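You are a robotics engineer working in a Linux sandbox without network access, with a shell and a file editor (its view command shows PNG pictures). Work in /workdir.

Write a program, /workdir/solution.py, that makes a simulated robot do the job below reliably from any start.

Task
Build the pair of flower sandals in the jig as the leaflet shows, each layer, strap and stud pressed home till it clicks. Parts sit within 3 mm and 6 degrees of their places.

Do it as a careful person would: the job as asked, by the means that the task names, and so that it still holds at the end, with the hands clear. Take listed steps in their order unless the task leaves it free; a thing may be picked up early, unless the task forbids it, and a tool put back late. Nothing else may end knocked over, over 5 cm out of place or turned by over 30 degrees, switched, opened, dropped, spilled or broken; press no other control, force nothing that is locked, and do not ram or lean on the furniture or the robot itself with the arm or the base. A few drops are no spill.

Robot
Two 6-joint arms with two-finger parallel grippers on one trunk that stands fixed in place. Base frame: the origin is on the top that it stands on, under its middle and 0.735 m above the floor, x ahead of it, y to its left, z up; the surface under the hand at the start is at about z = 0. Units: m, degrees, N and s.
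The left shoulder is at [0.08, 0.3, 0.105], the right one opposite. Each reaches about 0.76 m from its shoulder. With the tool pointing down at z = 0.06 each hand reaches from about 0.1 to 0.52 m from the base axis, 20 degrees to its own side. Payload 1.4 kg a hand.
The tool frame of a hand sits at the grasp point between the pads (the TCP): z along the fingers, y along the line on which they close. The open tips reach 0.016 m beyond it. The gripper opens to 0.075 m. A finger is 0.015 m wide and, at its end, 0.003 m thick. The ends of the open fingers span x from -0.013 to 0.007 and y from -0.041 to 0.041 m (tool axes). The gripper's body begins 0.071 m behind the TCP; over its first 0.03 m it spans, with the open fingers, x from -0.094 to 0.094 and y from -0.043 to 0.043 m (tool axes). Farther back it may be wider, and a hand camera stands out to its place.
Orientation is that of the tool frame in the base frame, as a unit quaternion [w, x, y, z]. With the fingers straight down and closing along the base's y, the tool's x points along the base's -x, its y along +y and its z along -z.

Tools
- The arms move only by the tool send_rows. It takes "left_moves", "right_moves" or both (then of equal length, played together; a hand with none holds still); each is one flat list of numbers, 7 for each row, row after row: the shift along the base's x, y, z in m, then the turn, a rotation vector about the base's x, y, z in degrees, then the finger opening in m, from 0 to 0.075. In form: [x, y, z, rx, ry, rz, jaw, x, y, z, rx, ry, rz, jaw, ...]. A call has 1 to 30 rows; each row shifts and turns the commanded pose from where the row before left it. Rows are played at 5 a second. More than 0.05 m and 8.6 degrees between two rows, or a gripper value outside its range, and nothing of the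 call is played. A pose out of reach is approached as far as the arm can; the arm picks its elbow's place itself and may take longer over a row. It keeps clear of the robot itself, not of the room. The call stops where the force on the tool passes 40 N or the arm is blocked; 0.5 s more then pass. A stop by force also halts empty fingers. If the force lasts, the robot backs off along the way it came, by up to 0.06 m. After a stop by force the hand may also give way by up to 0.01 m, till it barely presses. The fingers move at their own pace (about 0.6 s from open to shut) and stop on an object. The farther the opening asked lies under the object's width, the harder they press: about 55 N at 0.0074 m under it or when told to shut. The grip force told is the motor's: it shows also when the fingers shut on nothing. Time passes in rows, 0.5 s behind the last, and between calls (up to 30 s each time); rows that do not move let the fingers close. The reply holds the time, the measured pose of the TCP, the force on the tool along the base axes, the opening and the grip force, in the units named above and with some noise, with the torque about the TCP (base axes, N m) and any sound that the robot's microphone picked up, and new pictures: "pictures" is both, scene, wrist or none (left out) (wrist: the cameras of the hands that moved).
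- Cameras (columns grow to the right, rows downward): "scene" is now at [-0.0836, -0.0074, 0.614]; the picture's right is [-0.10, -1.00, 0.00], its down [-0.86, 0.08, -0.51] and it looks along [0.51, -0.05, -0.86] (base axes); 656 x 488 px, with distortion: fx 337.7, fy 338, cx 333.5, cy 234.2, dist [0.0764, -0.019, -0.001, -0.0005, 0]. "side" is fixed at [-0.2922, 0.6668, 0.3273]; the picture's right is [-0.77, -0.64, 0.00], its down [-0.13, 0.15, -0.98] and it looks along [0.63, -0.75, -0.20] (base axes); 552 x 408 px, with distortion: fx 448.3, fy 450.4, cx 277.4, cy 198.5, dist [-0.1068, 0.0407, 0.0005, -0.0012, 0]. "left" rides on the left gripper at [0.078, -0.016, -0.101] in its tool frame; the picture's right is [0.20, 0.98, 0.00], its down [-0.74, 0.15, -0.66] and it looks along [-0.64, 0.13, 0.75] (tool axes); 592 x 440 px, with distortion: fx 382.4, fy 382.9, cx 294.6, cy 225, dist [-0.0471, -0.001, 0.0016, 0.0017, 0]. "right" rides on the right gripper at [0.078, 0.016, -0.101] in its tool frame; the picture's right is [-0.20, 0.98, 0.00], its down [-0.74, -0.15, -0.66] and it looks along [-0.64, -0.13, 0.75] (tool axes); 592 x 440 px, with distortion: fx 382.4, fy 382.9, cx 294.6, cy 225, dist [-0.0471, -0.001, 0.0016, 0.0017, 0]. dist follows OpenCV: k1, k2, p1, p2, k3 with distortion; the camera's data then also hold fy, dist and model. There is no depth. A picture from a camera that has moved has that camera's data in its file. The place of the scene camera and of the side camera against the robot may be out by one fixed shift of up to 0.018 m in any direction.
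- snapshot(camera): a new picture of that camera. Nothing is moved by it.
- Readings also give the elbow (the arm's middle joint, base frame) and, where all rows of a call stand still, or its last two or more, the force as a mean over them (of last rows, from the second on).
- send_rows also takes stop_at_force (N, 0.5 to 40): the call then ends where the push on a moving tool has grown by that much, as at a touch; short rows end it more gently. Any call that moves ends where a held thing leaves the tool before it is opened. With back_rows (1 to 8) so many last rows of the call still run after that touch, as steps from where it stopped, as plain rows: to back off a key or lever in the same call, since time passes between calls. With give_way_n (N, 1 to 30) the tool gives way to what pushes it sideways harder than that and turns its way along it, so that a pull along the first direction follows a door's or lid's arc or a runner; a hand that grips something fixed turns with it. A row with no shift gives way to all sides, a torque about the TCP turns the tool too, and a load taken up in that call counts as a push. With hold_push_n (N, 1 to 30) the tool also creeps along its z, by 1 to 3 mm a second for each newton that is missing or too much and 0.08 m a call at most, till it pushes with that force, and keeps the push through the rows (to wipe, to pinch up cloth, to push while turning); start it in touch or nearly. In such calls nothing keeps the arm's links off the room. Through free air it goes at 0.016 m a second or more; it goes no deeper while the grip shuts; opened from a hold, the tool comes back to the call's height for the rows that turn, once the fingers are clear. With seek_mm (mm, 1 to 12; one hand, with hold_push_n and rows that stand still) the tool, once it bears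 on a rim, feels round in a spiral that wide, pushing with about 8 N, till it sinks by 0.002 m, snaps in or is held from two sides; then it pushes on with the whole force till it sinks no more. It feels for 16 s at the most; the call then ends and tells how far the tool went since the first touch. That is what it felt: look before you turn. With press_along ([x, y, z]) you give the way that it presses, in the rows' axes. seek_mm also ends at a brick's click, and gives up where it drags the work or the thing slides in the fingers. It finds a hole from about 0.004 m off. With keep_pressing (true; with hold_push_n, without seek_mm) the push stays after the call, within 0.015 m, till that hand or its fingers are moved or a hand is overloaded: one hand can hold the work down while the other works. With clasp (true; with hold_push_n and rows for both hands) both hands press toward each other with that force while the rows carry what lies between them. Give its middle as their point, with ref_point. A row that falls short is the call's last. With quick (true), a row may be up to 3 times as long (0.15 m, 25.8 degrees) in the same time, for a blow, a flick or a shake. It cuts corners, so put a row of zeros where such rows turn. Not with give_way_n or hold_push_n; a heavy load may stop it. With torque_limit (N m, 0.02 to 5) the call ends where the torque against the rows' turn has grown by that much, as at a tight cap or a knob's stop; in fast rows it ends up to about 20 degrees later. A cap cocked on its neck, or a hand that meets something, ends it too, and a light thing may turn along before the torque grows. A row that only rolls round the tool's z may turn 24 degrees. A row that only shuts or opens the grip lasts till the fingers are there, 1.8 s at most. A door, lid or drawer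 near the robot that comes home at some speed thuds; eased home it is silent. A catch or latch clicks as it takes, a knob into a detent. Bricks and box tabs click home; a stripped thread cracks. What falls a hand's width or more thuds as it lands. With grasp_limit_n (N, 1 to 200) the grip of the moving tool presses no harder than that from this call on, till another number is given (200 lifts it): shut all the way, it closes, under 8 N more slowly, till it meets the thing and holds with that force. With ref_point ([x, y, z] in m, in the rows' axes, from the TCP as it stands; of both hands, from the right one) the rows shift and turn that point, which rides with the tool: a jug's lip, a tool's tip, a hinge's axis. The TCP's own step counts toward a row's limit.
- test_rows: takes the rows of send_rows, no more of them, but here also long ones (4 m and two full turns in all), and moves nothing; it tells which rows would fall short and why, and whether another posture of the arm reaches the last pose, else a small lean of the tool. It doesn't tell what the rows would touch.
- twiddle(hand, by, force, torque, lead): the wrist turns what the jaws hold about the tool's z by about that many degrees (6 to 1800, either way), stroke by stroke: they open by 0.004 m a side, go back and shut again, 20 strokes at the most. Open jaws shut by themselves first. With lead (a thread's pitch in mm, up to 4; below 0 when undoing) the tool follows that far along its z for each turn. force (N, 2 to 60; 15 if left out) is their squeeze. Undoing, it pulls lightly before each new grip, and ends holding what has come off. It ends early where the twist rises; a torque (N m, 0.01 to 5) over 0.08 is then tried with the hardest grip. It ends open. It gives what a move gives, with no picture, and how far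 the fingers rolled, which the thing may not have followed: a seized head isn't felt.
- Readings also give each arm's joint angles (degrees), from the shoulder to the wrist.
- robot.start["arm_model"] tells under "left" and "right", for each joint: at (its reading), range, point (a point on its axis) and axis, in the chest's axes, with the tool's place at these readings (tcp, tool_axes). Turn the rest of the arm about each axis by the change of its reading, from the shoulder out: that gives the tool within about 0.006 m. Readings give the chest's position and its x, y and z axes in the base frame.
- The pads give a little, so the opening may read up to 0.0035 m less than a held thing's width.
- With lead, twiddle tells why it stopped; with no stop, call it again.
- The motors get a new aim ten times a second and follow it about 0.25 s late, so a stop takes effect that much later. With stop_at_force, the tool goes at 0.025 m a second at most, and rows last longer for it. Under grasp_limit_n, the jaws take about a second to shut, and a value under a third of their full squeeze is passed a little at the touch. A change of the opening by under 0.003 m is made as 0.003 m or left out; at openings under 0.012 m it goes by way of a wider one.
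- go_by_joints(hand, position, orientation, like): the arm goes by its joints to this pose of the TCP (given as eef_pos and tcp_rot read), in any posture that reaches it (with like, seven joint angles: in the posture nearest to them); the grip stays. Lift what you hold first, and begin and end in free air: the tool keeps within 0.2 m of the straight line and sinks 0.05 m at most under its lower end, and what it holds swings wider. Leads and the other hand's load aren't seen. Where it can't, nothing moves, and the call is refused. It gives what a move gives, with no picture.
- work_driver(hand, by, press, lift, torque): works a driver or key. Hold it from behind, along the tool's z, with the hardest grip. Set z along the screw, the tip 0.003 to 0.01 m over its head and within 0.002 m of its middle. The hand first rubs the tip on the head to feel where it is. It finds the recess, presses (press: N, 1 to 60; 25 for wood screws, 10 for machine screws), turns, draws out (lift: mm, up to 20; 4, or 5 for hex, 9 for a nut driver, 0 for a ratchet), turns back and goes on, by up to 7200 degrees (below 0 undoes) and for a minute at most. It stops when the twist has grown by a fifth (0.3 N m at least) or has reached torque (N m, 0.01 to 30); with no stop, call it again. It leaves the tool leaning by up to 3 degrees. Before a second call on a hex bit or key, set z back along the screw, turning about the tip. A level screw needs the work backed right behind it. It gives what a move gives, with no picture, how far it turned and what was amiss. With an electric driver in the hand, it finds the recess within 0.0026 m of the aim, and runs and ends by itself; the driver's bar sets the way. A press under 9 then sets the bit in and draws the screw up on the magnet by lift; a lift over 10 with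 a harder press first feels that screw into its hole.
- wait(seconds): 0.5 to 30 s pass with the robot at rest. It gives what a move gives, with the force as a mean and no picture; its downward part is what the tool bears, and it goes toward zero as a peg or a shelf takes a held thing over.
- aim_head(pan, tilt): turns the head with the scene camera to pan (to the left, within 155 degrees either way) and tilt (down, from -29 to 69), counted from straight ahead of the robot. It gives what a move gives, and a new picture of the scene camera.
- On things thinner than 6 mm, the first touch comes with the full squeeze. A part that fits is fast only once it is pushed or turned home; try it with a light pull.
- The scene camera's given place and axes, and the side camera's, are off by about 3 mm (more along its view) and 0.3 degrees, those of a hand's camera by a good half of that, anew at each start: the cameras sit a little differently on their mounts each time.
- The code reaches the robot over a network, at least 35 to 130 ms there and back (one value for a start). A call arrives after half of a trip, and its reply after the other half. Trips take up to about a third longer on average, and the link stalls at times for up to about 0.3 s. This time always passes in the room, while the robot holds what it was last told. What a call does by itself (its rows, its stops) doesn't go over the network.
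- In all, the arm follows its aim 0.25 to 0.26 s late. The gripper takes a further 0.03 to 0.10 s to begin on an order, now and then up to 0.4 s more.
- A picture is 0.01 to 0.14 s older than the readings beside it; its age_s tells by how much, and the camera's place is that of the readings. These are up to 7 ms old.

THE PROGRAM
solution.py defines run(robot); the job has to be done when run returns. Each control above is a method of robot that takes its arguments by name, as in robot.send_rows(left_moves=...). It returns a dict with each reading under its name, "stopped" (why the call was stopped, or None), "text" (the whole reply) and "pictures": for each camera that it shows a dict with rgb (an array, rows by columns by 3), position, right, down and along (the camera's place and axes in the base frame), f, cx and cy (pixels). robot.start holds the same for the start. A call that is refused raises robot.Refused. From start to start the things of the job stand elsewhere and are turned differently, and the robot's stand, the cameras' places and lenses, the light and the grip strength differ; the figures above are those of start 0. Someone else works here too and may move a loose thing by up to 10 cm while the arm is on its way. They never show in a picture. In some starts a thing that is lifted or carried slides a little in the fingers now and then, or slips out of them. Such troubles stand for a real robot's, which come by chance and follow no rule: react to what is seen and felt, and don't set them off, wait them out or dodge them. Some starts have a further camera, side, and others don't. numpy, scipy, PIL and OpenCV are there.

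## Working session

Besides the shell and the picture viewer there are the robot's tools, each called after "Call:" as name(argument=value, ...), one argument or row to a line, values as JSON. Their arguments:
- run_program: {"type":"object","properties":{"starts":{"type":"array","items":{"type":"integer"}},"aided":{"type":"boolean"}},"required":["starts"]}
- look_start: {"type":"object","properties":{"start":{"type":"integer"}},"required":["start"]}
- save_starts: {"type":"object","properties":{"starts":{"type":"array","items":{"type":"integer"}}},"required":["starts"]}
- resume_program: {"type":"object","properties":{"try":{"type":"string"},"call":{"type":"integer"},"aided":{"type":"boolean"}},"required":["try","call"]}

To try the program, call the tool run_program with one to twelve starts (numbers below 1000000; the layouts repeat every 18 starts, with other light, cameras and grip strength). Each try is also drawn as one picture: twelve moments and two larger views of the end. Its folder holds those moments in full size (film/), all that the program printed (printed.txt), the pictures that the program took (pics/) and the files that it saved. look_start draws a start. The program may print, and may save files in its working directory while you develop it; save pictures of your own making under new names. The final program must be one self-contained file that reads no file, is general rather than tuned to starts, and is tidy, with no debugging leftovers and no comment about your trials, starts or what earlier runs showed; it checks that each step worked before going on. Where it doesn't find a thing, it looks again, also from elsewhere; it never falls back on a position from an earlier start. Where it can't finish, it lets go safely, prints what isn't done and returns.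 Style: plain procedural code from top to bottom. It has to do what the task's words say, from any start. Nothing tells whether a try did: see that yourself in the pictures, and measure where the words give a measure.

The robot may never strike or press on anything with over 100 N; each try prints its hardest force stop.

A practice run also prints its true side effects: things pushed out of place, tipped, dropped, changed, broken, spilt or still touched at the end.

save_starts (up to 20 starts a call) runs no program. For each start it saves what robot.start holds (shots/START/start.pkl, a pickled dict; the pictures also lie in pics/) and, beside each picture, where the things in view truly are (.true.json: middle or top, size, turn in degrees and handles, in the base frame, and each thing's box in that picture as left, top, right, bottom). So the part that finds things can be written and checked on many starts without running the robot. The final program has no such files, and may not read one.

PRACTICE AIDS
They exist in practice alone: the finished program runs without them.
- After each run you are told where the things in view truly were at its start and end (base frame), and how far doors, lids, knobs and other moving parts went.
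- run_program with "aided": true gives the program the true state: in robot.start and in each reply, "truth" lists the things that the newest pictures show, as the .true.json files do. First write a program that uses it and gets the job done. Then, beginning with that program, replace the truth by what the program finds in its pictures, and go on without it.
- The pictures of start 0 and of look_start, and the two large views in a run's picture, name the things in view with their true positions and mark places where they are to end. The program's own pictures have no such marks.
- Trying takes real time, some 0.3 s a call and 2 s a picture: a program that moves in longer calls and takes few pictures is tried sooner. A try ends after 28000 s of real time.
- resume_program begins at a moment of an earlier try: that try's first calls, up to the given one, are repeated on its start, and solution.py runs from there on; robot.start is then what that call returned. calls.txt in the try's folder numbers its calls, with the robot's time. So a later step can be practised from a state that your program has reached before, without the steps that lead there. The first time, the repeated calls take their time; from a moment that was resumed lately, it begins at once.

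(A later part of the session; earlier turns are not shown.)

```bash
cd /workdir/dev; wc -l src/*; cat src/a_base.py
```

```text
  383 src/a_base.py
  299 src/b_see.py
  189 src/c_move.py
  442 src/d_find.py
  201 src/e_plan.py
  420 src/f_do.py
 1934 total
"""Build the pair of flower sandals in the jig, in the order of the leaflet.

The head camera finds the jig, and views of the jig calibrate both arms. The hand cameras find the
parts by fitting their known shapes to edges in the pictures. Each part is picked up, regrasped on
the table where it has to be turned, lined up with its seat by sight, pressed home and checked.

Lengths are in mm and angles in degrees. Poses are 4 x 4 matrices in the jig's frame: its origin is
on the table under the jig's middle, and the toes point along x.
"""
from functools import lru_cache
from itertools import product

import cv2
import numpy as np
from numpy.linalg import inv, norm
from scipy.interpolate import CubicSpline
from scipy.spatial.transform import Rotation

SIDES = {'left': 1, 'right': -1}

# The leaflet's steps. on, seat: what carries the part, and its place there on the left sandal.
# entry: how far above its seat it begins to engage. turns: how many ways round it fits.
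# width: the opening of the fingers on it. top: its height where it can be pressed.
KINDS = {
    'tread': dict(on='jig', seat=(0, 45.56, 14), entry=8, click=False, turns=1, width=50, top=7.6),
    'midsole': dict(on='tread', seat=(0, 0, 8), entry=6, click=True, turns=1, width=52.6, top=12.4),
    'cushion': dict(on='midsole', seat=(-48, 0.5, 6.8), entry=6, click=False, turns=24, width=23, top=13),
    'footbed': dict(on='midsole', seat=(0, 0, 13), entry=7, click=True, turns=1, width=52, top=7),
    'toe strap': dict(on='footbed', seat=(28, 0.28, 7), entry=6, click=True, turns=1, width=54, top=41.5),
    'instep strap': dict(on='footbed', seat=(-15, 2.88, 7), entry=6, click=True, turns=1, width=37.5, top=40),
    'flower': dict(on='toe strap', seat=(0, 0, 29.7), entry=12, click=False, turns=5, width=29, top=5.6),
    'stud': dict(on='toe strap', seat=(0, 0, 36.2), entry=5.5, click=True, turns=24, width=13, top=12.2),
}
SOLES, ROUND = ('tread', 'midsole', 'footbed'), ('cushion', 'stud')
SQUEEZED = {'tread': 0.925, 'midsole': 0.68}  # about the share of its width that a soft part keeps in the grip

# Straps: outer and inner (half span, height), width along the foot, half the distance of the tabs.
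STRAPS = {'toe strap': ((27.8, 28.6), (24.7, 25.5), 22.1, 26.2),
          'instep strap': ((19.5, 40.1), (16.35, 37), 20.1, 17.9)}
TAB, STAGGER, STAND = 6, 4, 12  # a tab's length, its lead along the foot, the height of a footbed's stand

SOLE_OUTLINE = np.array([
    (-75.0, 0.3), (-73.6, -7.8), (-69.0, -14.6), (-62.2, -19.4), (-54.6, -22.4), (-46.5, -24.2),
    (-38.3, -24.9), (-30.0, -24.3), (-21.9, -22.8), (-13.7, -21.5), (-5.5, -22.5), (2.3, -25.1),
    (9.9, -28.3), (17.7, -31.1), (25.8, -32.8), (34.1, -33.1), (42.3, -32.4), (50.5, -31.2),
    (58.5, -29.2), (66.0, -25.8), (72.2, -20.3), (75.4, -12.8), (75.9, -4.6), (73.9, 3.4),
    (69.3, 10.3), (63.3, 16.0), (56.8, 21.0), (49.8, 25.5), (42.5, 29.4), (34.8, 32.3),
    (26.7, 33.8), (18.4, 33.4), (10.3, 32.1), (2.2, 30.2), (-5.9, 28.6), (-14.1, 27.5),
    (-22.4, 27.3), (-30.6, 27.3), (-38.9, 26.7), (-47.1, 25.5), (-55.1, 23.4), (-62.7, 20.2),
    (-69.4, 15.4), (-73.7, 8.4)])
JIG_SIZE, SANDAL_TOP = (94.8, 99.5, 14), 42
JIG_PINS = [(72.8, 60.2), (73.5, 18.3), (-72.1, 65.9), (-70.9, 25.2),
            (75.6, -20.4), (70.5, -62.5), (-72.1, -26.3), (-70.9, -67.0)]

# The bench round the jig, as boxes (x from, x to, y from, y to, height) to keep clear of.
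FURNITURE = [(-500, 700, -700, -447, 900), (440, 700, -700, 900, 900), (-62, 40, 408, 480, 20),
             (-62, 95, 414, 480, 90), (150, 232, 380, 560, 20), (-300, 700, 525, 900, 155)]
LEAFLETS = [(240, -211, 211), (240, 363, 900)]  # x of the foot, y from, y to; they lean back 1 in 2
TABLE = (-320, 400, -450, 450)

# A finger's sections along the tool's z: z, x by the camera, x away from it, y inside, y outside at both.
FINGER = np.array([[-72, 7, -62, 4, 27, 22], [-57.3, 6.9, -60, 3.6, 26.5, 20], [-26.7, 7.4, -42.1, 1.8, 13.3, 8],
                   [-11.7, 6.9, -28.3, 0.8, 7.6, 4], [2.6, 6.8, -15.6, 0, 5.1, 2.5], [15.5, 6.6, -4.2, 0.2, 3, 2]])
TIP = np.array([1.5, 0, 15.5])
BACK = 35  # how far from a grasp the hand comes and goes in a straight line

FOOT, SHOULDER, UPPER, FORE, WRIST, TOOL = (60, 300), (20, 105.2), 264, (-60, 245), 74, (44, 166.3)
JOINT_LOW, JOINT_HIGH = np.array([-140, -88, 2, -88, -88, -118]), np.array([140, 118, 175, 88, 88, 118])
PARKED = np.array([0., -25, 62, 70, 0, 0])

# An arm's errors: six joint offsets, two wrist sags, its foot's shift and lean, the tool's shift and lean.
ERROR_MEAN = np.array([0] * 6 + [0.55] * 2 + [0] * 10)
ERROR_SPREAD = np.array([1.2, 1.2, 1.2, 3, 3, 3, 0.2, 0.2, 15, 15, 4, 0.7, 0.7, 0.7, 0.7, 0.7, 0.2, 0.2])
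PLAY = (0.6, 0.6, 0.6, 0.15, 0.15, 0.15)  # what no calibration foretells

S = {}  # what is known of the robot and the room
KEPT_FIELDS = []


class Trouble(Exception):
    """A step did not work out, and has to be planned afresh."""


# ---------------------------------------------------------------- poses

def unit(v):
    return v / np.maximum(norm(v, axis=-1, keepdims=True), 1e-12)


def shift(x=0., y=0., z=0.):
    offset = np.stack(np.broadcast_arrays(x, y, z), -1)
    pose = np.tile(np.eye(4), offset.shape[:-1] + (1, 1))
    pose[..., :3, 3] = offset
    return pose


def turn(axis, degrees):
    a = np.radians(degrees)
    i, j = {'x': (1, 2), 'y': (2, 0), 'z': (0, 1)}[axis]
    pose = np.tile(np.eye(4), np.shape(a) + (1, 1))
    pose[..., i, i] = pose[..., j, j] = np.cos(a)
    pose[..., j, i], pose[..., i, j] = np.sin(a), -np.sin(a)
    return pose


def twist(x):
    """The pose of a shift and a rotation vector."""
    pose = shift(x[..., 0], x[..., 1], x[..., 2])
    rotation = Rotation.from_rotvec(np.radians(x[..., 3:]).reshape(-1, 3)).as_matrix()
    pose[..., :3, :3] = rotation.reshape(pose.shape[:-2] + (3, 3))
    return pose


def untwist(pose):
    vector = Rotation.from_matrix(pose[..., :3, :3].reshape(-1, 3, 3)).as_rotvec()
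    return np.concatenate([pose[..., :3, 3], np.degrees(vector).reshape(pose.shape[:-2] + (3,))], -1)


def carry(pose, points):
    return points @ np.swapaxes(pose[..., :3, :3], -1, -2) + pose[..., None, :3, 3]


def offset(a, b):
    """The shift and the turn that take pose a to pose b, in the axes that both are given in."""
    return np.r_[b[:3, 3] - a[:3, 3], untwist(b @ inv(a))[3:]]


def origin(pose):
    return shift(*pose[:3, 3])


def slid(pose, towards):
    """The pose shifted and turned on the table's plane only, as near as it gets to another."""
    x, y, _, _, _, yaw = offset(pose, towards)
    return shift(x, y) @ origin(pose) @ turn('z', yaw) @ inv(origin(pose)) @ pose


def spread(sigmas):
    return np.diag(np.square(sigmas))


def adjoint(pose):
    """Takes small twists from the pose's own frame to the frame that it is given in."""
    rotation = pose[:3, :3]
    lever = np.radians(np.cross(pose[:3, 3], rotation.T).T)
    return np.block([[rotation, lever], [np.zeros((3, 3)), rotation]])


def reframed(covariance, pose):
    return adjoint(pose) @ covariance @ adjoint(pose).T


DOWN = turn('y', 180)


# ---------------------------------------------------------------- the arms' kinematics

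def links(q):
    """Shoulder, elbow, both wrist joints and the tool, seen from the arm's foot."""
    shoulder = turn('z', q[..., 0]) @ shift(SHOULDER[0], 0, SHOULDER[1]) @ turn('y', q[..., 1])
    elbow = shoulder @ shift(z=UPPER) @ turn('y', q[..., 2])
    wrist = elbow @ shift(FORE[0], 0, FORE[1]) @ turn('y', q[..., 3])
    palm = wrist @ shift(z=WRIST) @ turn('x', q[..., 4])
    return shoulder, elbow, wrist, palm, palm @ turn('z', q[..., 5]) @ shift(TOOL[0], 0, TOOL[1])


def angles(pose):
    """Joint angles for a tool pose seen from the arm's foot, and how far they are from their limits."""
    x, z = pose[..., :3, 0], pose[..., :3, 2]
    palm = pose[..., :3, 3] - TOOL[0] * x - TOOL[1] * z
    pan = np.arctan2(palm[..., 1], palm[..., 0])
    c, s = np.cos(pan), np.sin(pan)
    pitch = np.arctan2(z[..., 0] * c + z[..., 1] * s, z[..., 2]) % (2 * np.pi)
    swing = np.arcsin(np.clip(z[..., 0] * s - z[..., 1] * c, -1, 1))
    unrolled = np.stack([np.cos(pitch) * c, np.cos(pitch) * s, -np.sin(pitch)], -1)
    roll = np.arctan2((x * np.cross(z, unrolled)).sum(-1), (x * unrolled).sum(-1))
    out = np.hypot(palm[..., 0], palm[..., 1]) - WRIST * np.sin(pitch) - SHOULDER[0]
    up = palm[..., 2] - WRIST * np.cos(pitch) - SHOULDER[1]
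    length, kink = np.hypot(*FORE), np.arctan2(*FORE)
    bend = np.arccos(np.clip((out ** 2 + up ** 2 - UPPER ** 2 - length ** 2) / (2 * UPPER * length), -1, 1))
    lift = np.arctan2(out, up) - np.arctan2(length * np.sin(bend), UPPER + length * np.cos(bend))
    q = np.degrees(np.stack([pan, lift, bend - kink, pitch - lift - bend + kink, swing, roll], -1))
    return q, np.minimum(np.minimum(q - JOINT_LOW, JOINT_HIGH - q).min(-1), np.degrees(bend) - 12)


def foot(hand, errors=None):
    e = S['errors'][hand] if errors is None else errors
    nominal = S['base'] @ shift(FOOT[0], FOOT[1] * SIDES[hand])
    return nominal @ shift(e[..., 8], e[..., 9], e[..., 10]) @ turn('x', e[..., 11]) @ turn('y', e[..., 12])


def joint_errors(q, e):
    pitch, swing = np.radians(q[..., 1:4].sum(-1)), np.radians(q[..., 4])
    sag = [e[..., 6] * np.sin(pitch) * (0.74 + 0.76 * np.cos(swing)), e[..., 7] * 0.76 * np.sin(swing) * np.cos(pitch)]
    return e[..., :6] + np.stack(sag, -1) @ np.eye(6)[3:5]


def tool_error(e):
    return shift(e[..., 13], e[..., 14], e[..., 15]) @ turn('x', e[..., 16]) @ turn('y', e[..., 17])


def tool_at(hand, q, errors=None):
    """Where the tool truly is when the joints read q."""
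    e = S['errors'][hand] if errors is None else errors
    return foot(hand, e) @ links(q + joint_errors(q, e))[-1] @ tool_error(e)


def joints_for(hand, pose):
    """The joint readings at which the tool truly has this pose, and their margin."""
    e = S['errors'][hand]
    true, margin = angles(inv(foot(hand)) @ pose @ inv(tool_error(e)))
    q = true - joint_errors(true - e[:6], e)
    return q, np.minimum(margin + 3, np.minimum(q - JOINT_LOW, JOINT_HIGH - q).min(-1))


def joints(hand):
    w, x, y, z = S['now'][hand + '_tcp_rot']
    pose = shift(*np.multiply(S['now'][hand + '_eef_pos'], 1000) - (FOOT[0], FOOT[1] * SIDES[hand], 0))
    pose[:3, :3] = Rotation.from_quat([x, y, z, w]).as_matrix()
    return angles(pose)[0]


def tool(hand):
    return tool_at(hand, joints(hand))


def gape(hand):
    return 1000 * S['now'][hand + '_grip_width']


def other(hand):
    return 'right' if hand == 'left' else 'left'


# ---------------------------------------------------------------- the shapes of things

def circle(radius, centre=(0, 0), count=32):
    a = np.arange(count) * 2 * np.pi / count
    return np.c_[np.cos(a), np.sin(a)] * radius + centre


def polygon(corners, counts):
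    corners = np.array(corners, float)
    return np.vstack([np.linspace(a, b, n, endpoint=False)
                      for a, b, n in zip(corners, np.roll(corners, -1, 0), counts)])


def rectangle(centre, half_x, half_y, counts):
    return polygon([(-half_x, -half_y), (half_x, -half_y), (half_x, half_y), (-half_x, half_y)], counts * 2) + centre


def loop_normals(loop):
    along = unit(np.roll(loop, -1, 0) - np.roll(loop, 1, 0))
    return np.c_[along[:, 1], -along[:, 0]]


def sole_outline(side, grown=0.):
    count = len(SOLE_OUTLINE)
    spline = CubicSpline(np.arange(count + 1), np.vstack([SOLE_OUTLINE, SOLE_OUTLINE[:1]]), bc_type='periodic')
    loop = spline(np.arange(120) * count / 120)
    return ((loop + grown * loop_normals(loop)) * (1, side))[::side]


def loft(rings, upright=1, hole=False, frame=np.eye(4)):
    """Samples of the edges of a body through (loop, z) rings: a point, its direction, both faces' normals."""
    a = carry(frame, np.array([np.c_[loop, np.full(len(loop), z)] for loop, z in rings]))
    b = np.roll(a, -1, 1)
    walls = unit(np.cross(b[:-1] + b[1:] - a[:-1] - a[1:], a[1:] + b[1:] - a[:-1] - b[:-1])) * (-1 if hole else 1)
    cap = np.broadcast_to(unit(np.cross(frame[:3, 0], frame[:3, 1])), a[:1].shape)
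    faces = np.concatenate([-cap, walls, cap])
    edges = [np.stack([(a + b) / 2, unit(b - a), faces[:-1], faces[1:]], 2)]
    for s in (np.arange(upright) + 0.5) / upright:
        rise = a[1:] - a[:-1]
        edges.append(np.stack([a[:-1] + s * rise, unit(rise), np.roll(walls, 1, 1), walls], 2))
    return np.concatenate(edges).reshape(-1, 4, 3)


def prism(loop, low, high, **how):
    return loft([(loop, low), (loop, high)], **how)


def lathe(profile, centre=(0, 0), count=16, **how):
    return loft([(circle(radius, centre, count), z) for radius, z in profile], **how)


def solid(loops, low, high, frame=np.eye(4)):
    """A prism that hides things, as a mask with four cells to the mm."""
    corner = loops[0].min(0) - 0.5
    mask = np.zeros((4 * (loops[0].max(0) - corner) + 3).astype(int)[::-1], np.uint8)
    cv2.fillPoly(mask, [np.round(64 * (loop - corner)).astype(np.int32) for loop in loops], 1, shift=4)
    return dict(mask=cv2.erode(mask, np.ones((3, 3))), frame=frame, low=np.r_[corner, low + 0.15],
                high=np.r_[corner + (np.array(mask.shape[::-1]) - 1) / 4, high - 0.15])


def jig_shape():
    half_x, half_y, top = JIG_SIZE
    plate = rectangle((0, 0), half_x, half_y, [20, 20])
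    edges = [prism(plate, 0, top)]
    edges += [lathe([(4.5, top), (4.5, top + 5.6), (2, top + 9)], pin, 12) for pin in JIG_PINS]
    edges += [lathe([(4, top), (4, top + 1.5)], (85.3 * i, 90.3 * j), 12) for i in (1, -1) for j in (1, -1)]
    for side in SIDES.values():
        line = sole_outline(side, -0.67) + (0, KINDS['tread']['seat'][1] * side)
        printed = prism(line, top, top + 1)[:len(line)]
        printed[:, 2:] = 0
        edges.append(printed)
    return edges, solid([plate], 0, top)


def sole_shape(kind, side):
    top = KINDS[kind]['top']
    outline = sole_outline(side, {'tread': -0.35, 'midsole': 0, 'footbed': 0.15}[kind])
    edges, holes = [prism(outline, 0, top)], []
    if kind == 'tread':
        edges += [lathe([(3, top), (2.9, 12.7)], peg, 12) for peg in ((47, 0), (-21, 1.4 * side))]
    if kind == 'midsole':
        holes = [circle(13.35, (-48, 0.6 * side))]
        edges += [prism(holes[0], 6.7, top, hole=True), lathe([(3, top), (2.9, 15.2)], (52, -0.6 * side), 12)]
    if kind == 'footbed':
        holes = [circle(13.1, (-48, 0.45 * side))]
        for strap, (_, _, _, half) in STRAPS.items():
            x, y, _ = KINDS[strap]['seat']
            holes += [rectangle((x - STAGGER * k, (y + half * k) * side), 8, 1.9, [6, 1]) for k in (1, -1)]
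        edges += [prism(hole, 0, top, hole=True)[len(hole):2 * len(hole)] for hole in holes]
    return edges, solid([outline] + holes, 0, top)


def strap_shape(kind, side):
    """An arch over its two tabs, wound so that the inner tab is nearer to the toes."""
    outer, inner, width, half = STRAPS[kind]
    a = np.linspace(0, np.pi, 29)
    arc = np.c_[np.cos(a), np.sin(a)]
    arch = np.vstack([arc * outer, arc[::-1] * inner])
    lead, frame = STAGGER * side * (2 * np.r_[a, a[::-1]] / np.pi - 1), np.eye(4)[[2, 0, 1, 3]]
    edges = [prism(arch, lead - width / 2, lead + width / 2, upright=7, frame=frame)]
    for x, y in ((-STAGGER * side, half), (STAGGER * side, -half)):
        tab = prism(rectangle((y, -TAB / 2), 1.25, TAB / 2, [1, 2]), x - 7.1, x + 7.1, upright=5, frame=frame)
        edges.append(tab[tab[:, 0, 2] < -0.1])
    if kind == 'toe strap':
        edges.append(lathe([(2.6, 31), (2.6, 40.4), (1.3, 41.6)], count=12, upright=4)[24:])
    frame[0, 0] = -0.87 * STAGGER / half * side
    return edges, solid([arch], 0.5 - width / 2, width / 2 - 0.5, frame)


def small_shape(kind):
    if kind == 'cushion':
        return [lathe([(12.3, 0), (12.3, 11.1), (10.4, 13)], count=40, upright=4)], solid([circle(12.3)], 0, 11.1)
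    if kind == 'stud':
        dome = [(6.9 * np.cos(a), 6.5 + 5.7 * np.sin(a)) for a in np.linspace(0, 1.45, 7)]
        return [lathe([(6.9, 0)] + dome, count=32, upright=2)], solid([circle(6.9)], 0, 6.5)
    a = np.arange(60) * np.pi / 30
    b = (a + np.pi / 5) % (2 * np.pi / 5) - np.pi / 5
    radius = 9.36 * np.cos(b) + np.sqrt(6.5 ** 2 - (9.36 * np.sin(b)) ** 2)
    petals, hole, top = radius[:, None] * circle(1, count=60), circle(3.2, count=12), KINDS[kind]['top']
    return [prism(petals, 0, top), prism(hole, 0, top, hole=True)], solid([petals, hole], 0, top)


def finger_rings(side, opening, counts=(1, 1, 1, 1)):
    return [((polygon([(far, inside), (near, inside), (near, out_near), (far, out_far)], counts)
              + (0, opening / 2))[::side] * (1, side), z) for z, near, far, inside, out_near, out_far in FINGER]


@lru_cache(None)
def shape(kind, side):
    """Edge samples (printed lines have no faces), what the thing hides, and points all over its skin."""
    if kind == 'finger':
        return dict(edges=loft(finger_rings(side, 75)[1:], upright=10)[4:], solid=None)
    edges, body = (jig_shape() if kind == 'jig' else sole_shape(kind, side) if kind in SOLES
                   else strap_shape(kind, side) if kind in STRAPS else small_shape(kind))
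    edges = np.concatenate(edges)
    cells = np.argwhere(body['mask'][::12, ::12])[:, ::-1] * 3 + body['low'][:2]
    face = carry(body['frame'], np.c_[cells, np.full(len(cells), body['high'][2])])
    return dict(edges=edges, solid=body, face=face, skin=np.vstack([edges[:, 0], face]))


def skin(thing):
    return carry(thing['pose'], shape(thing['kind'], thing['side'])['skin'])


def grounded(part, pose, gap=0.):
    """The pose raised or lowered till the part is the gap above the table."""
    return shift(z=gap - skin(dict(part, pose=pose))[:, 2].min()) @ pose
```

```bash
cd /workdir/dev; cat src/c_move.py
```

```text
# ---------------------------------------------------------------- keeping clear

CHART_CORNER, CHART_CELL, CHART_SHAPE = np.array([-450, -600]), 2.5, (560, 440)


def bench_heights():
    """The heights of everything that stays where it is."""
    y, x = np.indices(CHART_SHAPE) * CHART_CELL + CHART_CORNER[::-1, None, None]
    heights = np.zeros(CHART_SHAPE, np.float32)

    def lift(where, height):
        heights[:] = np.maximum(heights, where * height)

    for x0, x1, y0, y1, height in FURNITURE:
        lift((x > x0) & (x < x1) & (y > y0) & (y < y1), height)
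    for x0, y0, y1 in LEAFLETS:
        lift((x > x0) & (y > y0) & (y < y1), np.minimum(2 * (x - x0) + 4, 290))
    x, y = x - S['base'][0, 3], y - S['base'][1, 3]
    lift(np.hypot(x, y) < 58, 30)
    lift((x < 30) & (np.abs(y) < 30), 900)
    lift((x < 105) & (np.abs(np.abs(y) - FOOT[1]) < 105), 6)
    lift(np.hypot(x - FOOT[0], np.abs(y) - FOOT[1]) < 55, 140)
    return heights


def chart(without=None):
    """Heights grown sideways by what fingertips, the gripper and the arm have to keep clear."""
    heights = S['bench'].copy() if S['surveyed'] else np.maximum(S['bench'], 45)
    clouds = [skin(thing) for thing in known() if thing is not without] + S['stands']
    for points in clouds:
        column, row = ((points[:, :2] - CHART_CORNER) / CHART_CELL + 0.5).astype(int).T
        np.maximum.at(heights, (row.clip(0, CHART_SHAPE[0] - 1), column.clip(0, CHART_SHAPE[1] - 1)), points[:, 2])
    tips, tight, wide = (cv2.dilate(heights, cv2.getStructuringElement(cv2.MORPH_ELLIPSE, (n, n))) for n in (3, 7, 13))
    return dict(tips=tips, tight=tight, wide=wide, arm=cv2.dilate(heights, np.ones((41, 41))))


def known():
    return [S['jig']] + [part for part in S['parts'] if not part['lost']]


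def height_at(heights, points):
    return sample(heights, (points[..., :2] - CHART_CORNER) / CHART_CELL)


def above(heights, points):
    return (points[..., 2] - height_at(heights, points)).min(-1)


@lru_cache(None)
def gripper_shape(hand, opening):
    """Points on the fingertips, and on the rest of the gripper with its camera."""
    rings = np.array([np.c_[loop, np.full(6, z)] for side in SIDES.values()
                      for loop, z in finger_rings(side, opening, (2, 1, 2, 1))]).reshape(2, -1, 6, 3)
    tips = np.concatenate([rings[:, 3:], (rings[:, 2:3] + rings[:, 3:4]) / 2], 1).reshape(-1, 3)
    body = [(x, y, -65) for x, count in ((12, 3), (-25, 3), (-55, 5), (-74, 5), (-90, 7), (-105, 9))
            for y in np.linspace(-1, 1, count) * (opening / 2 + 28)]
    body += [(x, y, -95) for x in (10, -45, -98) for y in (-45, 0, 45)]
    camera = (80, -16 * SIDES[hand], -104) + 20 * unit(np.array(
        [(0, 0, 1), (1, 0, 1), (1, 0, 0), (0, 1, 0), (0, -1, 0), (1, 1, 1), (1, -1, 1), (1, 0, -1)]))
    return tips, np.vstack([body, camera, rings[:, 1:3].reshape(-1, 3)[::2]])


def gripper_points(hand, openings):
    share = np.asarray(openings)[..., None, None] / 75
    return [shut + share * (wide - shut) for shut, wide in zip(gripper_shape(hand, 0), gripper_shape(hand, 75))]


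def arm_points(hand, q):
    """Points along the column and the upper arm, and along the forearm and the wrist."""
    shoulder, elbow, _, palm, _ = (foot(hand) @ link for link in links(q))
    upper = carry(shoulder, np.array([(0, 0, z) for z in (0, 60, 130, 200, UPPER)]))
    column = shoulder[..., None, :3, 3] - (0, 0, 55)
    fore = carry(elbow, np.array([(0, 0, 0)] + [(FORE[0], 0, z) for z in (50, 115, 180, 245, 285)]))
    wrist = carry(palm, np.array([(0, 0, 0), (0, 0, 45)]))
    return np.concatenate([column, upper], -2), np.concatenate([fore, wrist], -2)


def apart(points, others):
    squares = (points ** 2).sum(-1)[..., None] + (others ** 2).sum(-1)[..., None, :]
    return np.sqrt(np.maximum(squares - 2 * points @ np.swapaxes(others, -1, -2), 0).min((-1, -2)))


def room(hand, q, opening, maps, load=None, close=False):
    """The least clearance of the arm, its gripper and what that carries, while the other arm is parked."""
    pose = tool_at(hand, q)
    tips, body = gripper_points(hand, opening)
    tips, body = carry(pose, tips if load is None else np.vstack([tips, load])), carry(pose, body)
    upper, fore = arm_points(hand, q)
    idle = np.vstack([*arm_points(other(hand), PARKED),
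                      carry(tool_at(other(hand), PARKED), np.array([(-44, 0, -90), (60, 0, -100), (-10, 0, -15)]))])
    return np.min([above(maps['tips' if close else 'wide'], tips), above(maps['tight' if close else 'wide'], body) - 2,
                   above(maps['arm'], fore) - 45,
                   2.5 * (apart(body, upper) - 62), apart(body, idle) - 85, apart(fore, idle) - 120], 0)


# ---------------------------------------------------------------- moving

STILL = np.zeros((1, 6))


def command(hand, rows, strict=True, **options):
    """Play rows of shifts and turns. Notes clicks, and raises Trouble at a drop or an unwanted stop."""
    rows = np.c_[rows[:, :3] / 1000, rows[:, 3:], np.full(len(rows), S['opening'][hand] / 1000)]
    for first in range(0, len(rows), 30):
        reply = S['robot'].send_rows(**{hand + '_moves': rows[first:first + 30].ravel().tolist()}, **options)
        S['now'].update(reply)
        S['clicked'] |= any(sound in str(reply.get('heard')) for sound in ('snap', 'click'))
        held = S['held']
        if held and ('left the tool' in reply['text'] or gape(held['hand']) < 0.45 * held['gripped']):
            held['part'].update(lost=True, fallen=True, pose=tool(held['hand']) @ held['pose'])
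            S['held'] = None
            raise Trouble(f"the {held['part']['name']} slipped out of the fingers")
        if strict and (reply['stopped'] or 'out of reach' in reply['text']):
            raise Trouble(f"the {hand} arm did not get there: {reply['stopped'] or 'out of reach'}")
    return reply


def set_fingers(hand, opening, **options):
    if opening != S['opening'][hand]:
        S['opening'][hand] = opening
        command(hand, STILL.repeat(3, 0), strict=False, **options)


def look(hand):
    return hand_view(hand, command(hand, STILL, strict=False, pictures='wrist')['pictures'][hand])


def go(hand, pose, tolerance=2., tries=3, strict=True):
    """Go straight to a pose. The soft joints fall short, so what is missing is sent again."""
    for _ in range(tries):
        way = offset(links(joints(hand))[-1], links(joints_for(hand, pose)[0])[-1])
        count = int(max(norm(way[:3]) / 14, norm(way[3:]) / 5)) + 1
        command(hand, np.vstack([np.tile(way / count, (count, 1)), STILL]), strict)
        if norm(offset(tool(hand), pose) * (1, 1, 1, 0.8, 0.8, 0.8)) < tolerance:
            break


def resample(corners, count):
    """Joint angles evenly along paths that are given by their corners."""
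    lengths = np.r_[0, np.cumsum(np.abs(np.diff(corners, axis=0) * (2, 2, 1.5, 1, 1, 0.7)).max(1) + 1e-6)]
    return np.stack([np.interp(np.linspace(0, lengths[-1], count), lengths, c) for c in corners.T], 1), lengths[-1]


def route(hand, goal):
    """A way in joint space with room to spare: raised at the shoulder or, if need be, round about or back as it came."""
    start, held, rng = joints(hand), S['held'], S['rng']
    load = None if not held else carry(held['pose'], shape(held['part']['kind'], held['part']['side'])['skin'][::23])
    opening, maps = gape(hand), chart(held and held['part'])
    raise_by = np.eye(6)[1] * -np.array([0, 5, 10, 17, 26])[:, None]
    ways = [[start, start + a, goal + b, goal] for a in raise_by for b in raise_by]
    for _ in range(10):
        paths, lengths = zip(*(resample(np.array(way), 70) for way in ways))
        gaps = room(hand, np.array(paths), opening, maps, load)
        from_end = np.array(lengths)[:, None] * np.minimum(np.linspace(0, 1, 70), np.linspace(1, 0, 70))
        wanted = np.minimum(22, np.where(np.arange(70) < 35, gaps[0, 0], gaps[0, -1]) - 3 + 0.8 * from_end)
        short = np.maximum(wanted - gaps, 0).max(1)
        best = np.argmin(short + 0.01 * np.array(lengths))
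        if short[best] < 6:
            return np.array(ways[best])
        vias = rng.uniform((-25, -35, 50, 0, -50, -60), (25, 20, 130, 80, 50, 60), (90, 6))
        vias[:, 0] += rng.uniform(min(start[0], goal[0], 30), max(start[0], goal[0], -30), 90)
        ends = np.array([start, goal])[:, None] + rng.choice(raise_by, (2, 90))
        ends += rng.normal(0, 9, ends.shape) * rng.integers(2, size=(2, 90, 1))
        ends[0, :15] = rng.choice(S['came'][hand], 15)
        leaving, arriving = ends.clip(JOINT_LOW + 4, JOINT_HIGH - 4)
        ways = [[start, *corners, goal] for corners in zip(leaving, vias, arriving)]
    raise Trouble(f'the {hand} arm has no free way')


def travel(hand, goal):
    """Take an arm to joint angles, after parking the other one."""
    if S['working'] == other(hand):
        travel(other(hand), PARKED)
    S['working'] = hand
    S['came'][hand] = resample(route(hand, goal), 300)[0]
    poses = links(S['came'][hand])[-1]
    moves = np.maximum(norm(np.diff(poses[:, :3, 3], axis=0), axis=1) / 36,
                       norm(untwist(poses[1:] @ inv(poses[:-1]))[:, 3:], axis=1) / 6.5)
    done = np.r_[0, np.cumsum(moves)]
    stops = poses[np.searchsorted(done, np.linspace(0, done[-1], int(done[-1]) + 2)).clip(0, 299)]
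    command(hand, np.vstack([offset(a, b) for a, b in zip(stops, stops[1:])] + [STILL]))


def backed(pose, gap):
    """Tool poses drawn back by the gap, halfway between straight up and along the fingers."""
    away = gap * unit((0, 0, 1) - pose[..., :3, 2])
    return shift(away[..., 0], away[..., 1], away[..., 2]) @ pose
```

```bash
cd /workdir/dev; cat src/f_do.py
```

```text
# ---------------------------------------------------------------- handling parts

def borne_out(views, thing, found):
    """Whether a fit is good enough, by its edges alone or together with the colour."""
    return found['quality'] > 0.75 or (found['quality'] > 0.45 and colour_share(views, thing) > 0.25)


def locate(hand, part, sway):
    """Where a loose part seems to be to this hand. Raises Trouble if it is no longer there."""
    view = look(hand)
    found = sighting(view, part, sway)
    seeming = found['motion'] @ part['pose']
    if not borne_out([view], dict(part, pose=seeming), found):
        raise mislaid(part, 'is not where it was')
    part['pose'] = slid(part['pose'], seeming) if part['level'] else seeming
    return seeming


def held_thing(view, pose):
    """The held part at a pose in the tool's frame, as a view's gripper has it. Squeezed foam may spring back."""
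    held = S['held']
    gripper = view['pose'] @ inv(S['mount'][held['hand']])
    squeeze = held['squeeze'] if gape(held['hand']) / held['width'] < held['squeeze'] + 0.2 else 1
    return dict(held['part'], pose=gripper @ np.diag([1, squeeze, 1, 1]) @ pose)


def sense_squeeze(view):
    """Measure how much narrower a soft part is in the grip."""
    held, ratings = S['held'], {}
    pivot, usual = view['pose'] @ inv(S['mount'][held['hand']]) @ shift(*TIP), held['squeeze']
    for change in np.arange(-0.06, 0.08, 0.012):
        held['squeeze'] = usual + change
        found = fit([view], [held_thing(view, held['pose'])], pivot, spread((1.5, 0.6, 0.6, 1, 1, 2)))
        ratings[usual + change] = found['quality'] - 30 * change ** 2 - 0.03 * abs(found['twist'][2])
    held['squeeze'] = max(ratings, key=ratings.get)


def sense_grip(view):
    """Measure how the part sits between the fingers, looking farther if it has slid."""
    held = S['held']
    gripper = view['pose'] @ inv(S['mount'][held['hand']])
    thing, pivot = held_thing(view, held['expected']), gripper @ shift(*TIP)
    # A stud is too small to show its depth or its lean.
    telling = (1, 0.5, 0.05, 0.1, 0.05, 0.1) if thing['kind'] == 'stud' else 1
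    sigmas = np.multiply((1.5, 0.6, 1, 1.2, 2.5, 2), telling)
    found = fit([view], [thing], pivot, spread(sigmas))
    if found['quality'] < 0.75 or norm(found['twist'] / sigmas) > 3.5:
        wide = fit([view], [thing], pivot, spread(np.multiply((5, 1, 4, 3, 9, 4), telling)), count=2500)
        if wide['quality'] > found['quality'] + 0.05:
            held['expected'] = inv(gripper) @ wide['motion'] @ gripper @ held['expected']
            found = dict(wide, motion=np.eye(4))
    held['pose'] = inv(gripper) @ found['motion'] @ gripper @ held['expected']
    return found['quality']


def take_hold(way):
    """Home in on a part and shut the fingers on it. Gives the tool's pose that was aimed at."""
    part, hand, grip = way['part'], way['hand'], way['approach']
    seeming = part['pose']
    set_fingers(hand, way['opening'])
    travel(hand, joints_for(hand, backed(seeming @ grip, BACK))[0])
    for gap, sway in ((BACK, 5), (14, 2)):
        go(hand, backed(seeming @ grip, gap), 4)
        seeming = locate(hand, part, sway)
        if not np.isfinite(effort(hand, part['pose'] @ grip, way['opening'], way['maps'], 1.5)):
            raise Trouble(f"the {part['name']} needs another grasp")
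    go(hand, backed(seeming @ grip, 3), 1.5, 2)
    go(hand, seeming @ grip, 0.8)
    set_fingers(hand, 0, grasp_limit_n=40)
    width, wanted = gape(hand), way['width']
    least = wanted * {'midsole': 0.5, 'tread': 0.8}.get(part['kind'], 1) - 4
    if not max(least, 1.5) < width < wanted + 4.5:
        raise Trouble(f"the fingers missed the {part['name']}")
    S['held'] = dict(way, gripped=width, pose=inv(way['grip']), expected=inv(way['grip']),
                     squeeze=SQUEEZED.get(part['kind'], 1))
    return seeming @ way['grip']


def pick(way):
    take_hold(way)
    go(way['hand'], shift(z=32) @ tool(way['hand']), tries=1)
    view = look(way['hand'])
    if way['part']['kind'] in SQUEEZED:
        sense_squeeze(view)
    sense_grip(view)


def let_go(hand):
    opening, S['held'] = S['held']['opening'], None
    set_fingers(hand, opening)
    go(hand, backed(tool(hand), BACK), 6, 2)


def put_down(release, rest):
    held = S['held']
    hand = held['hand']
    travel(hand, joints_for(hand, shift(z=30) @ release @ inv(held['pose']))[0])
    go(hand, shift(z=8) @ release @ inv(held['pose']), 3)
    sense_grip(look(hand))
    go(hand, release @ inv(held['pose']), 1, 2)
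    if offset(release @ inv(held['pose']), tool(hand))[2] > (2.2 if held['part']['kind'] in STRAPS else 4.5) and held['troubles'] < 2:
        raise Trouble(f"something is in the way of the {held['part']['name']}")
    held['part'].update(pose=rest, level=True, lost=held['part']['fallen'])
    let_go(hand)


def shove(part):
    """Push a part that cannot be grasped into the open."""
    hand, start, step = plan_shove(part)
    beside = inv(part['pose']) @ start
    set_fingers(hand, 0, grasp_limit_n=40)
    travel(hand, joints_for(hand, backed(start, BACK))[0])
    go(hand, backed(start, BACK), 3)
    start = locate(hand, part, 5) @ beside
    go(hand, backed(start, 8), 1.5)
    go(hand, start, 1)
    way, count = offset(links(joints(hand))[-1], links(joints_for(hand, shift(*step) @ start)[0])[-1]), int(norm(step) / 5)
    command(hand, np.tile(way / count, (count, 1)), strict=False, stop_at_force=20)
    part.update(pose=shift(*offset(start, tool(hand))[:3]) @ part['pose'], lost=True, fallen=True)
    go(hand, shift(*-4 * unit(step)) @ backed(tool(hand), BACK), 6, 2)


def sandal(side):
    return [part for part in S['parts'] if part['home'] and part['side'] == side]


def follow_sandal(view, side, others):
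    """A sandal has some play between the jig's pins: keep track of it."""
    parts = sandal(side)
    if parts:
        found = fit([view], parts, origin(parts[0]['pose']), spread((0.5, 0.5, 0.2, 0.1, 0.1, 0.4)), [S['jig'], *others])
        if found['quality'] > 0.55 and found['seen'] > 40:
            motion = slid(parts[0]['pose'], found['motion'] @ parts[0]['pose']) @ inv(parts[0]['pose'])
            for part in parts:
                part['pose'] = motion @ part['pose']


def aim_at_seat(way_round, pressing=False):
    """Look at the held part and its seat. Gives the tool's pose, as the arm reckons it, that seats the part."""
    held = S['held']
    hand, part = held['hand'], held['part']
    view = look(hand)
    if sense_grip(view) < 0.35:
        raise Trouble(f"the {part['name']} sits askew in the fingers")
    load = [held_thing(view, held['pose'])]
    if not anchor(view, load, teach=not pressing) and not pressing:
        raise Trouble('the jig cannot be made out')
    follow_sandal(view, part['side'], load)
    drift = tool(hand) @ S['mount'][hand] @ inv(view['pose'])
    return drift @ seat_pose(part) @ way_round @ inv(held['pose'])


def push(hand, force, **options):
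    command(hand, STILL.repeat(6, 0), strict=False, hold_push_n=force, press_along=[0, 0, -1], **options)


def engaged(goal):
    """Whether the held part has sunk well into its seat; the goal is the tool's pose when it is home."""
    held = S['held']
    return S['clicked'] or tool(held['hand'])[2, 3] - goal[2, 3] < 0.45 * KINDS[held['part']['kind']]['entry']


def insert(way_round):
    """Line the held part up over its seat, lower it in and press it home."""
    hand, part = S['held']['hand'], S['held']['part']
    entry, click = KINDS[part['kind']]['entry'], KINDS[part['kind']]['click']
    goal = seat_pose(part) @ way_round @ inv(S['held']['pose'])
    travel(hand, joints_for(hand, shift(z=entry + 24) @ goal)[0])
    go(hand, shift(z=entry + 14) @ goal, 3)
    for attempt in range(5):
        for _ in range(4):
            goal = aim_at_seat(way_round)
            if norm(offset(tool(hand), shift(z=entry + 3) @ goal) * (1, 1, 0.3, 0.3, 0.3, 0.5)) < 1:
                break
            go(hand, shift(z=entry + 3) @ goal, 0.7)
        for gap in entry + np.array([1.5, 0.3, -1, -2.5]):
            go(hand, shift(z=gap) @ goal, tries=1)
        push(hand, 5)
        if not engaged(goal) and (attempt or part['kind'] == 'midsole'):
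            push(hand, 8, seek_mm=2.5)
        if engaged(goal):
            for force in (10, 16, 22, 27) if click else () if part['kind'] == 'flower' else (12,):
                if not S['clicked']:
                    push(hand, force)
            if S['clicked'] or not click or engaged(aim_at_seat(way_round, pressing=True)):
                return
        go(hand, shift(z=entry + 4) @ goal, 1.5)
    go(hand, shift(z=entry + 25) @ goal)
    S['held']['seating'] = False
    raise Trouble(f"the {part['name']} does not go in")


def press_with_fingertips(hand, part):
    """Press on the top of a part that has not clicked in the grip."""
    touch = part['pose'] @ shift(z=KINDS[part['kind']]['top'])
    pose = tool(hand)
    pose[:3, 3] = touch[:3, 3] - pose[:3, :3] @ TIP
    go(hand, shift(z=12) @ pose)
    set_fingers(hand, 0)
    view = look(hand)
    if anchor(view, [part]):
        pose = tool(hand) @ S['mount'][hand] @ inv(view['pose']) @ pose
    go(hand, shift(z=2) @ pose, 0.8)
    for force in (5, 12, 18, 24, 29):
        if not S['clicked']:
            push(hand, force)
    go(hand, shift(z=25) @ pose, 3)


def measure(views, part):
    """How a part seems to sit on its seat, and its misfit: 1 at the most that will do, infinite if it isn't there."""
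    found = fit(views, [part], origin(part['pose']), spread((1.5, 1.5, 1.5, 1.5, 1.5, 3)), landmarks(), 400 * len(views))
    seeming = found['motion'] @ part['pose']
    x, y, z, roll, pitch, yaw = offset(part['pose'], seeming)
    misfit = max(np.hypot(x, y) / 2.7, z / 2, np.hypot(roll, pitch) / (1.8 if part['kind'] in SOLES else 5), abs(yaw) / 4.5)
    return seeming, misfit if borne_out(views, dict(part, pose=seeming), found) else np.inf


def inspect(hand, part):
    """Measure a part that has been let go on its seat, from more sides if in doubt. Tells whether it sits there."""
    view = look(hand)
    anchor(view, [part])
    follow_sandal(view, part['side'], [part])
    seeming, misfit = measure([view], part)
    if misfit > 0.7 and not S['clicked']:
        seeming, misfit = measure([view] + views_round(part['pose'][:3, 3], 200, [part]), part)
    if misfit < 1:
        part.update(pose=slid(part['pose'], seeming), level=True)
    elif not S['clicked']:
        part.update(pose=seeming, level=False, fallen=True, lost=misfit > 3 or part['kind'] == 'stud')
    return misfit < 1


def seat(way_round):
    hand, part = S['held']['hand'], S['held']['part']
    kind = KINDS[part['kind']]
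    S['clicked'] = False
    insert(way_round)
    part['pose'] = seat_pose(part) @ way_round
    let_go(hand)
    over_it, sits = joints(hand), inspect(hand, part)
    if sits and kind['click'] and not S['clicked']:
        travel(hand, over_it)
        press_with_fingertips(hand, part)
    part['home'] = S['clicked'] if kind['click'] else sits
    if not part['home']:
        if sits and part['kind'] in STRAPS:
            # A strap looks the same from both ends, but clicks only one way round.
            part['pose'] = part['pose'] @ turn('z', 180)
        raise Trouble(f"the {part['name']} " + ('does not click' if sits else 'does not sit right'))


def deliver():
    """Take the held part to its seat or, if this grip won't do for that, to the best spot for a regrasp."""
    held = S['held']
    part, turns = held['part'], KINDS[held['part']['kind']]['turns']
    poses = held['release'] @ inv(held['pose'])
    price = effort(held['hand'], poses, held['opening'], chart(part), 1.5) + np.minimum(held['to_go'], 50)
    price += 0.001 * norm(poses[:, :3, 3] - tool(held['hand'])[:3, 3], axis=1)
    if not held['seating']:
        price[:turns] = np.inf
    best = np.argmin(price)
    if not np.isfinite(price[best]):
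        put_down(shift(z=1) @ part['pose'], part['pose'])
    elif best < turns:
        seat(turn('z', best * 360 / turns))
    else:
        put_down(held['release'][best], held['rest'][best])


def back_off():
    """After trouble: open an empty hand, and lift it clear."""
    hand = S['working']
    try:
        if not S['held']:
            set_fingers(hand, max(S['opening'][hand], min(75, round(gape(hand)) + 14)))
        if room(hand, joints(hand), gape(hand), chart()) < 25:
            go(hand, backed(tool(hand), 25), 6, 2, strict=False)
    except Trouble as trouble:
        print(trouble)


def persist(step, *arguments):
    """Take a step, and after trouble take it again."""
    for _ in range(8):
        try:
            return step(*arguments)
        except Trouble as trouble:
            print(trouble)
            S['mishaps'].append(tool(S['working']))
            back_off()
            if S['held']:
                S['held']['troubles'] += 1
                S['held']['seating'] &= S['held']['troubles'] < 2
    raise Trouble('giving up')


def fit_part(part):
    for _ in range(7):
        if not S['held']:
            if part['lost']:
                search(part)
            way = next_move(part)
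            if not way:
                shove(part)
                continue
            pick(way)
        deliver()
        if part['home']:
            return
    raise Trouble(f"the {part['name']} gets no nearer to its seat")


def nudge(part, motion):
    """Move a part that is home by a small motion."""
    way = plan(part) or plan(part, 8)
    if not way:
        raise Trouble(f"the {part['name']} cannot be reached")
    go(way['hand'], motion @ take_hold(way), 0.6, 4)
    let_go(way['hand'])


def true_up(side):
    """Measure a finished sandal. Centre it between the pins and turn its flower back, if the work has moved them."""
    parts = {part['kind']: part for part in sandal(side)}
    for _ in range(5):
        if S['held']:
            let_go(S['held']['hand'])
        for part in parts.values():
            part.update(pose=seat_pose(part), lost=False)
        pivot, places = parts['footbed']['pose'], np.array([part['pose'][:3, 3] for part in parts.values()])
        views = views_round(pivot[:3, 3], 230, known()[1:])
        whole = fit(views, sandal(side), pivot, spread((2, 2, 0.5, 0.3, 0.3, 2)), [S['jig'], *sandal(-side)], 1000)
        motion = slid(pivot, whole['motion'] @ pivot) @ inv(pivot)
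        for part in parts.values():
            part['pose'] = motion @ part['pose']
        flower, axis = parts['flower'], origin(parts['flower']['pose'])
        others = [thing for thing in known() if thing is not flower]
        petals = fit(views, [flower], axis, spread((0.8, 0.8, 0.5, 0.5, 0.5, 18)), others, 1000)
        flower['pose'] = flower['pose'] @ turn('z', petals['twist'][5])
        yaw = (untwist(flower['pose'])[5] + 36) % 72 - 36
        if whole['quality'] > 0.4 and norm(carry(motion, places) - places, axis=1).max() > 1.7:
            nudge(parts['footbed'], inv(motion))
        elif petals['quality'] > 0.5 and abs(yaw) > 4:
            nudge(flower, axis @ turn('z', -yaw) @ inv(axis))
        else:
            return


# ---------------------------------------------------------------- the job

def set_up(robot):
    S.update(robot=robot, now=dict(robot.start), rng=np.random.default_rng(0), base=shift(-300, 160),
             errors={hand: ERROR_MEAN.copy() for hand in SIDES}, lessons={hand: [] for hand in SIDES},
             opening={hand: 75 for hand in SIDES}, came={hand: [PARKED] for hand in SIDES},
             jig=dict(kind='jig', side=1, pose=np.eye(4), home=True), stands=[], mishaps=[],
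             held=None, clicked=False, working='left', surveyed=False)
    S['error covariance'] = {hand: spread(ERROR_SPREAD) for hand in SIDES}
    S['parts'] = [dict(kind=kind, side=side, name=f'{name} {kind}', pose=None, lost=True, fallen=False,
                       home=False, level=True, misses=0)
                  for kind in KINDS for name, side in SIDES.items()]
    S['mount'] = {hand: find_mount(hand, [robot.start['pictures'][hand]]) for hand in SIDES}
    S['blank'] = {hand: hand_view(hand, robot.start['pictures'][hand]) for hand in SIDES}


def raise_arms():
    for hand in SIDES:
        poses = links(np.linspace(joints(hand), PARKED, 24))[-1]
        command(hand, np.vstack([offset(a, b) for a, b in zip(poses, poses[1:])] + [STILL]))


def take_stock():
    """Calibrate both arms at the jig and find the parts."""
    views = {hand: calibrate(hand) for hand in SIDES}
    S['hands'] = [hand for hand in SIDES if len(views[hand]) > 3]
    if not S['hands']:
        raise Trouble('the hand cameras cannot make out the jig')
    views = [view for hand in S['hands'] for view in views[hand]] + survey(table_points())
    S['surveyed'] = True
    for view in views:
        refresh(view)
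    identify(views, SOLES)
    learn_from_soles(views)
    identify(views, KINDS)
    if any(part['lost'] for part in S['parts']):
        identify(survey(table_points()), KINDS)


def stand_down():
    """Put down what is still held, and take the hands away."""
    if S['held'] and S['held']['troubles'] < 12:
        S['held']['seating'] = False
        deliver()
    if S['held']:
        for _ in range(3):
            push(S['working'], 3)
        let_go(S['working'])
    travel(S['working'], PARKED)


def run(robot):
    set_up(robot)
    try:
        raise_arms()
        find_jig()
        S['bench'] = bench_heights()
        persist(take_stock)
        for part in S['parts']:
            persist(fit_part, part)
        for side in SIDES.values():
            persist(true_up, side)
    except Trouble as trouble:
        print(trouble)
    try:
        if 'bench' in S:
            persist(stand_down)
    except Trouble as trouble:
        print(trouble)
    undone = [part['name'] for part in S['parts'] if not part['home']]
    print('Not done: ' + ', '.join(undone) if undone else 'Both sandals are built.')
```

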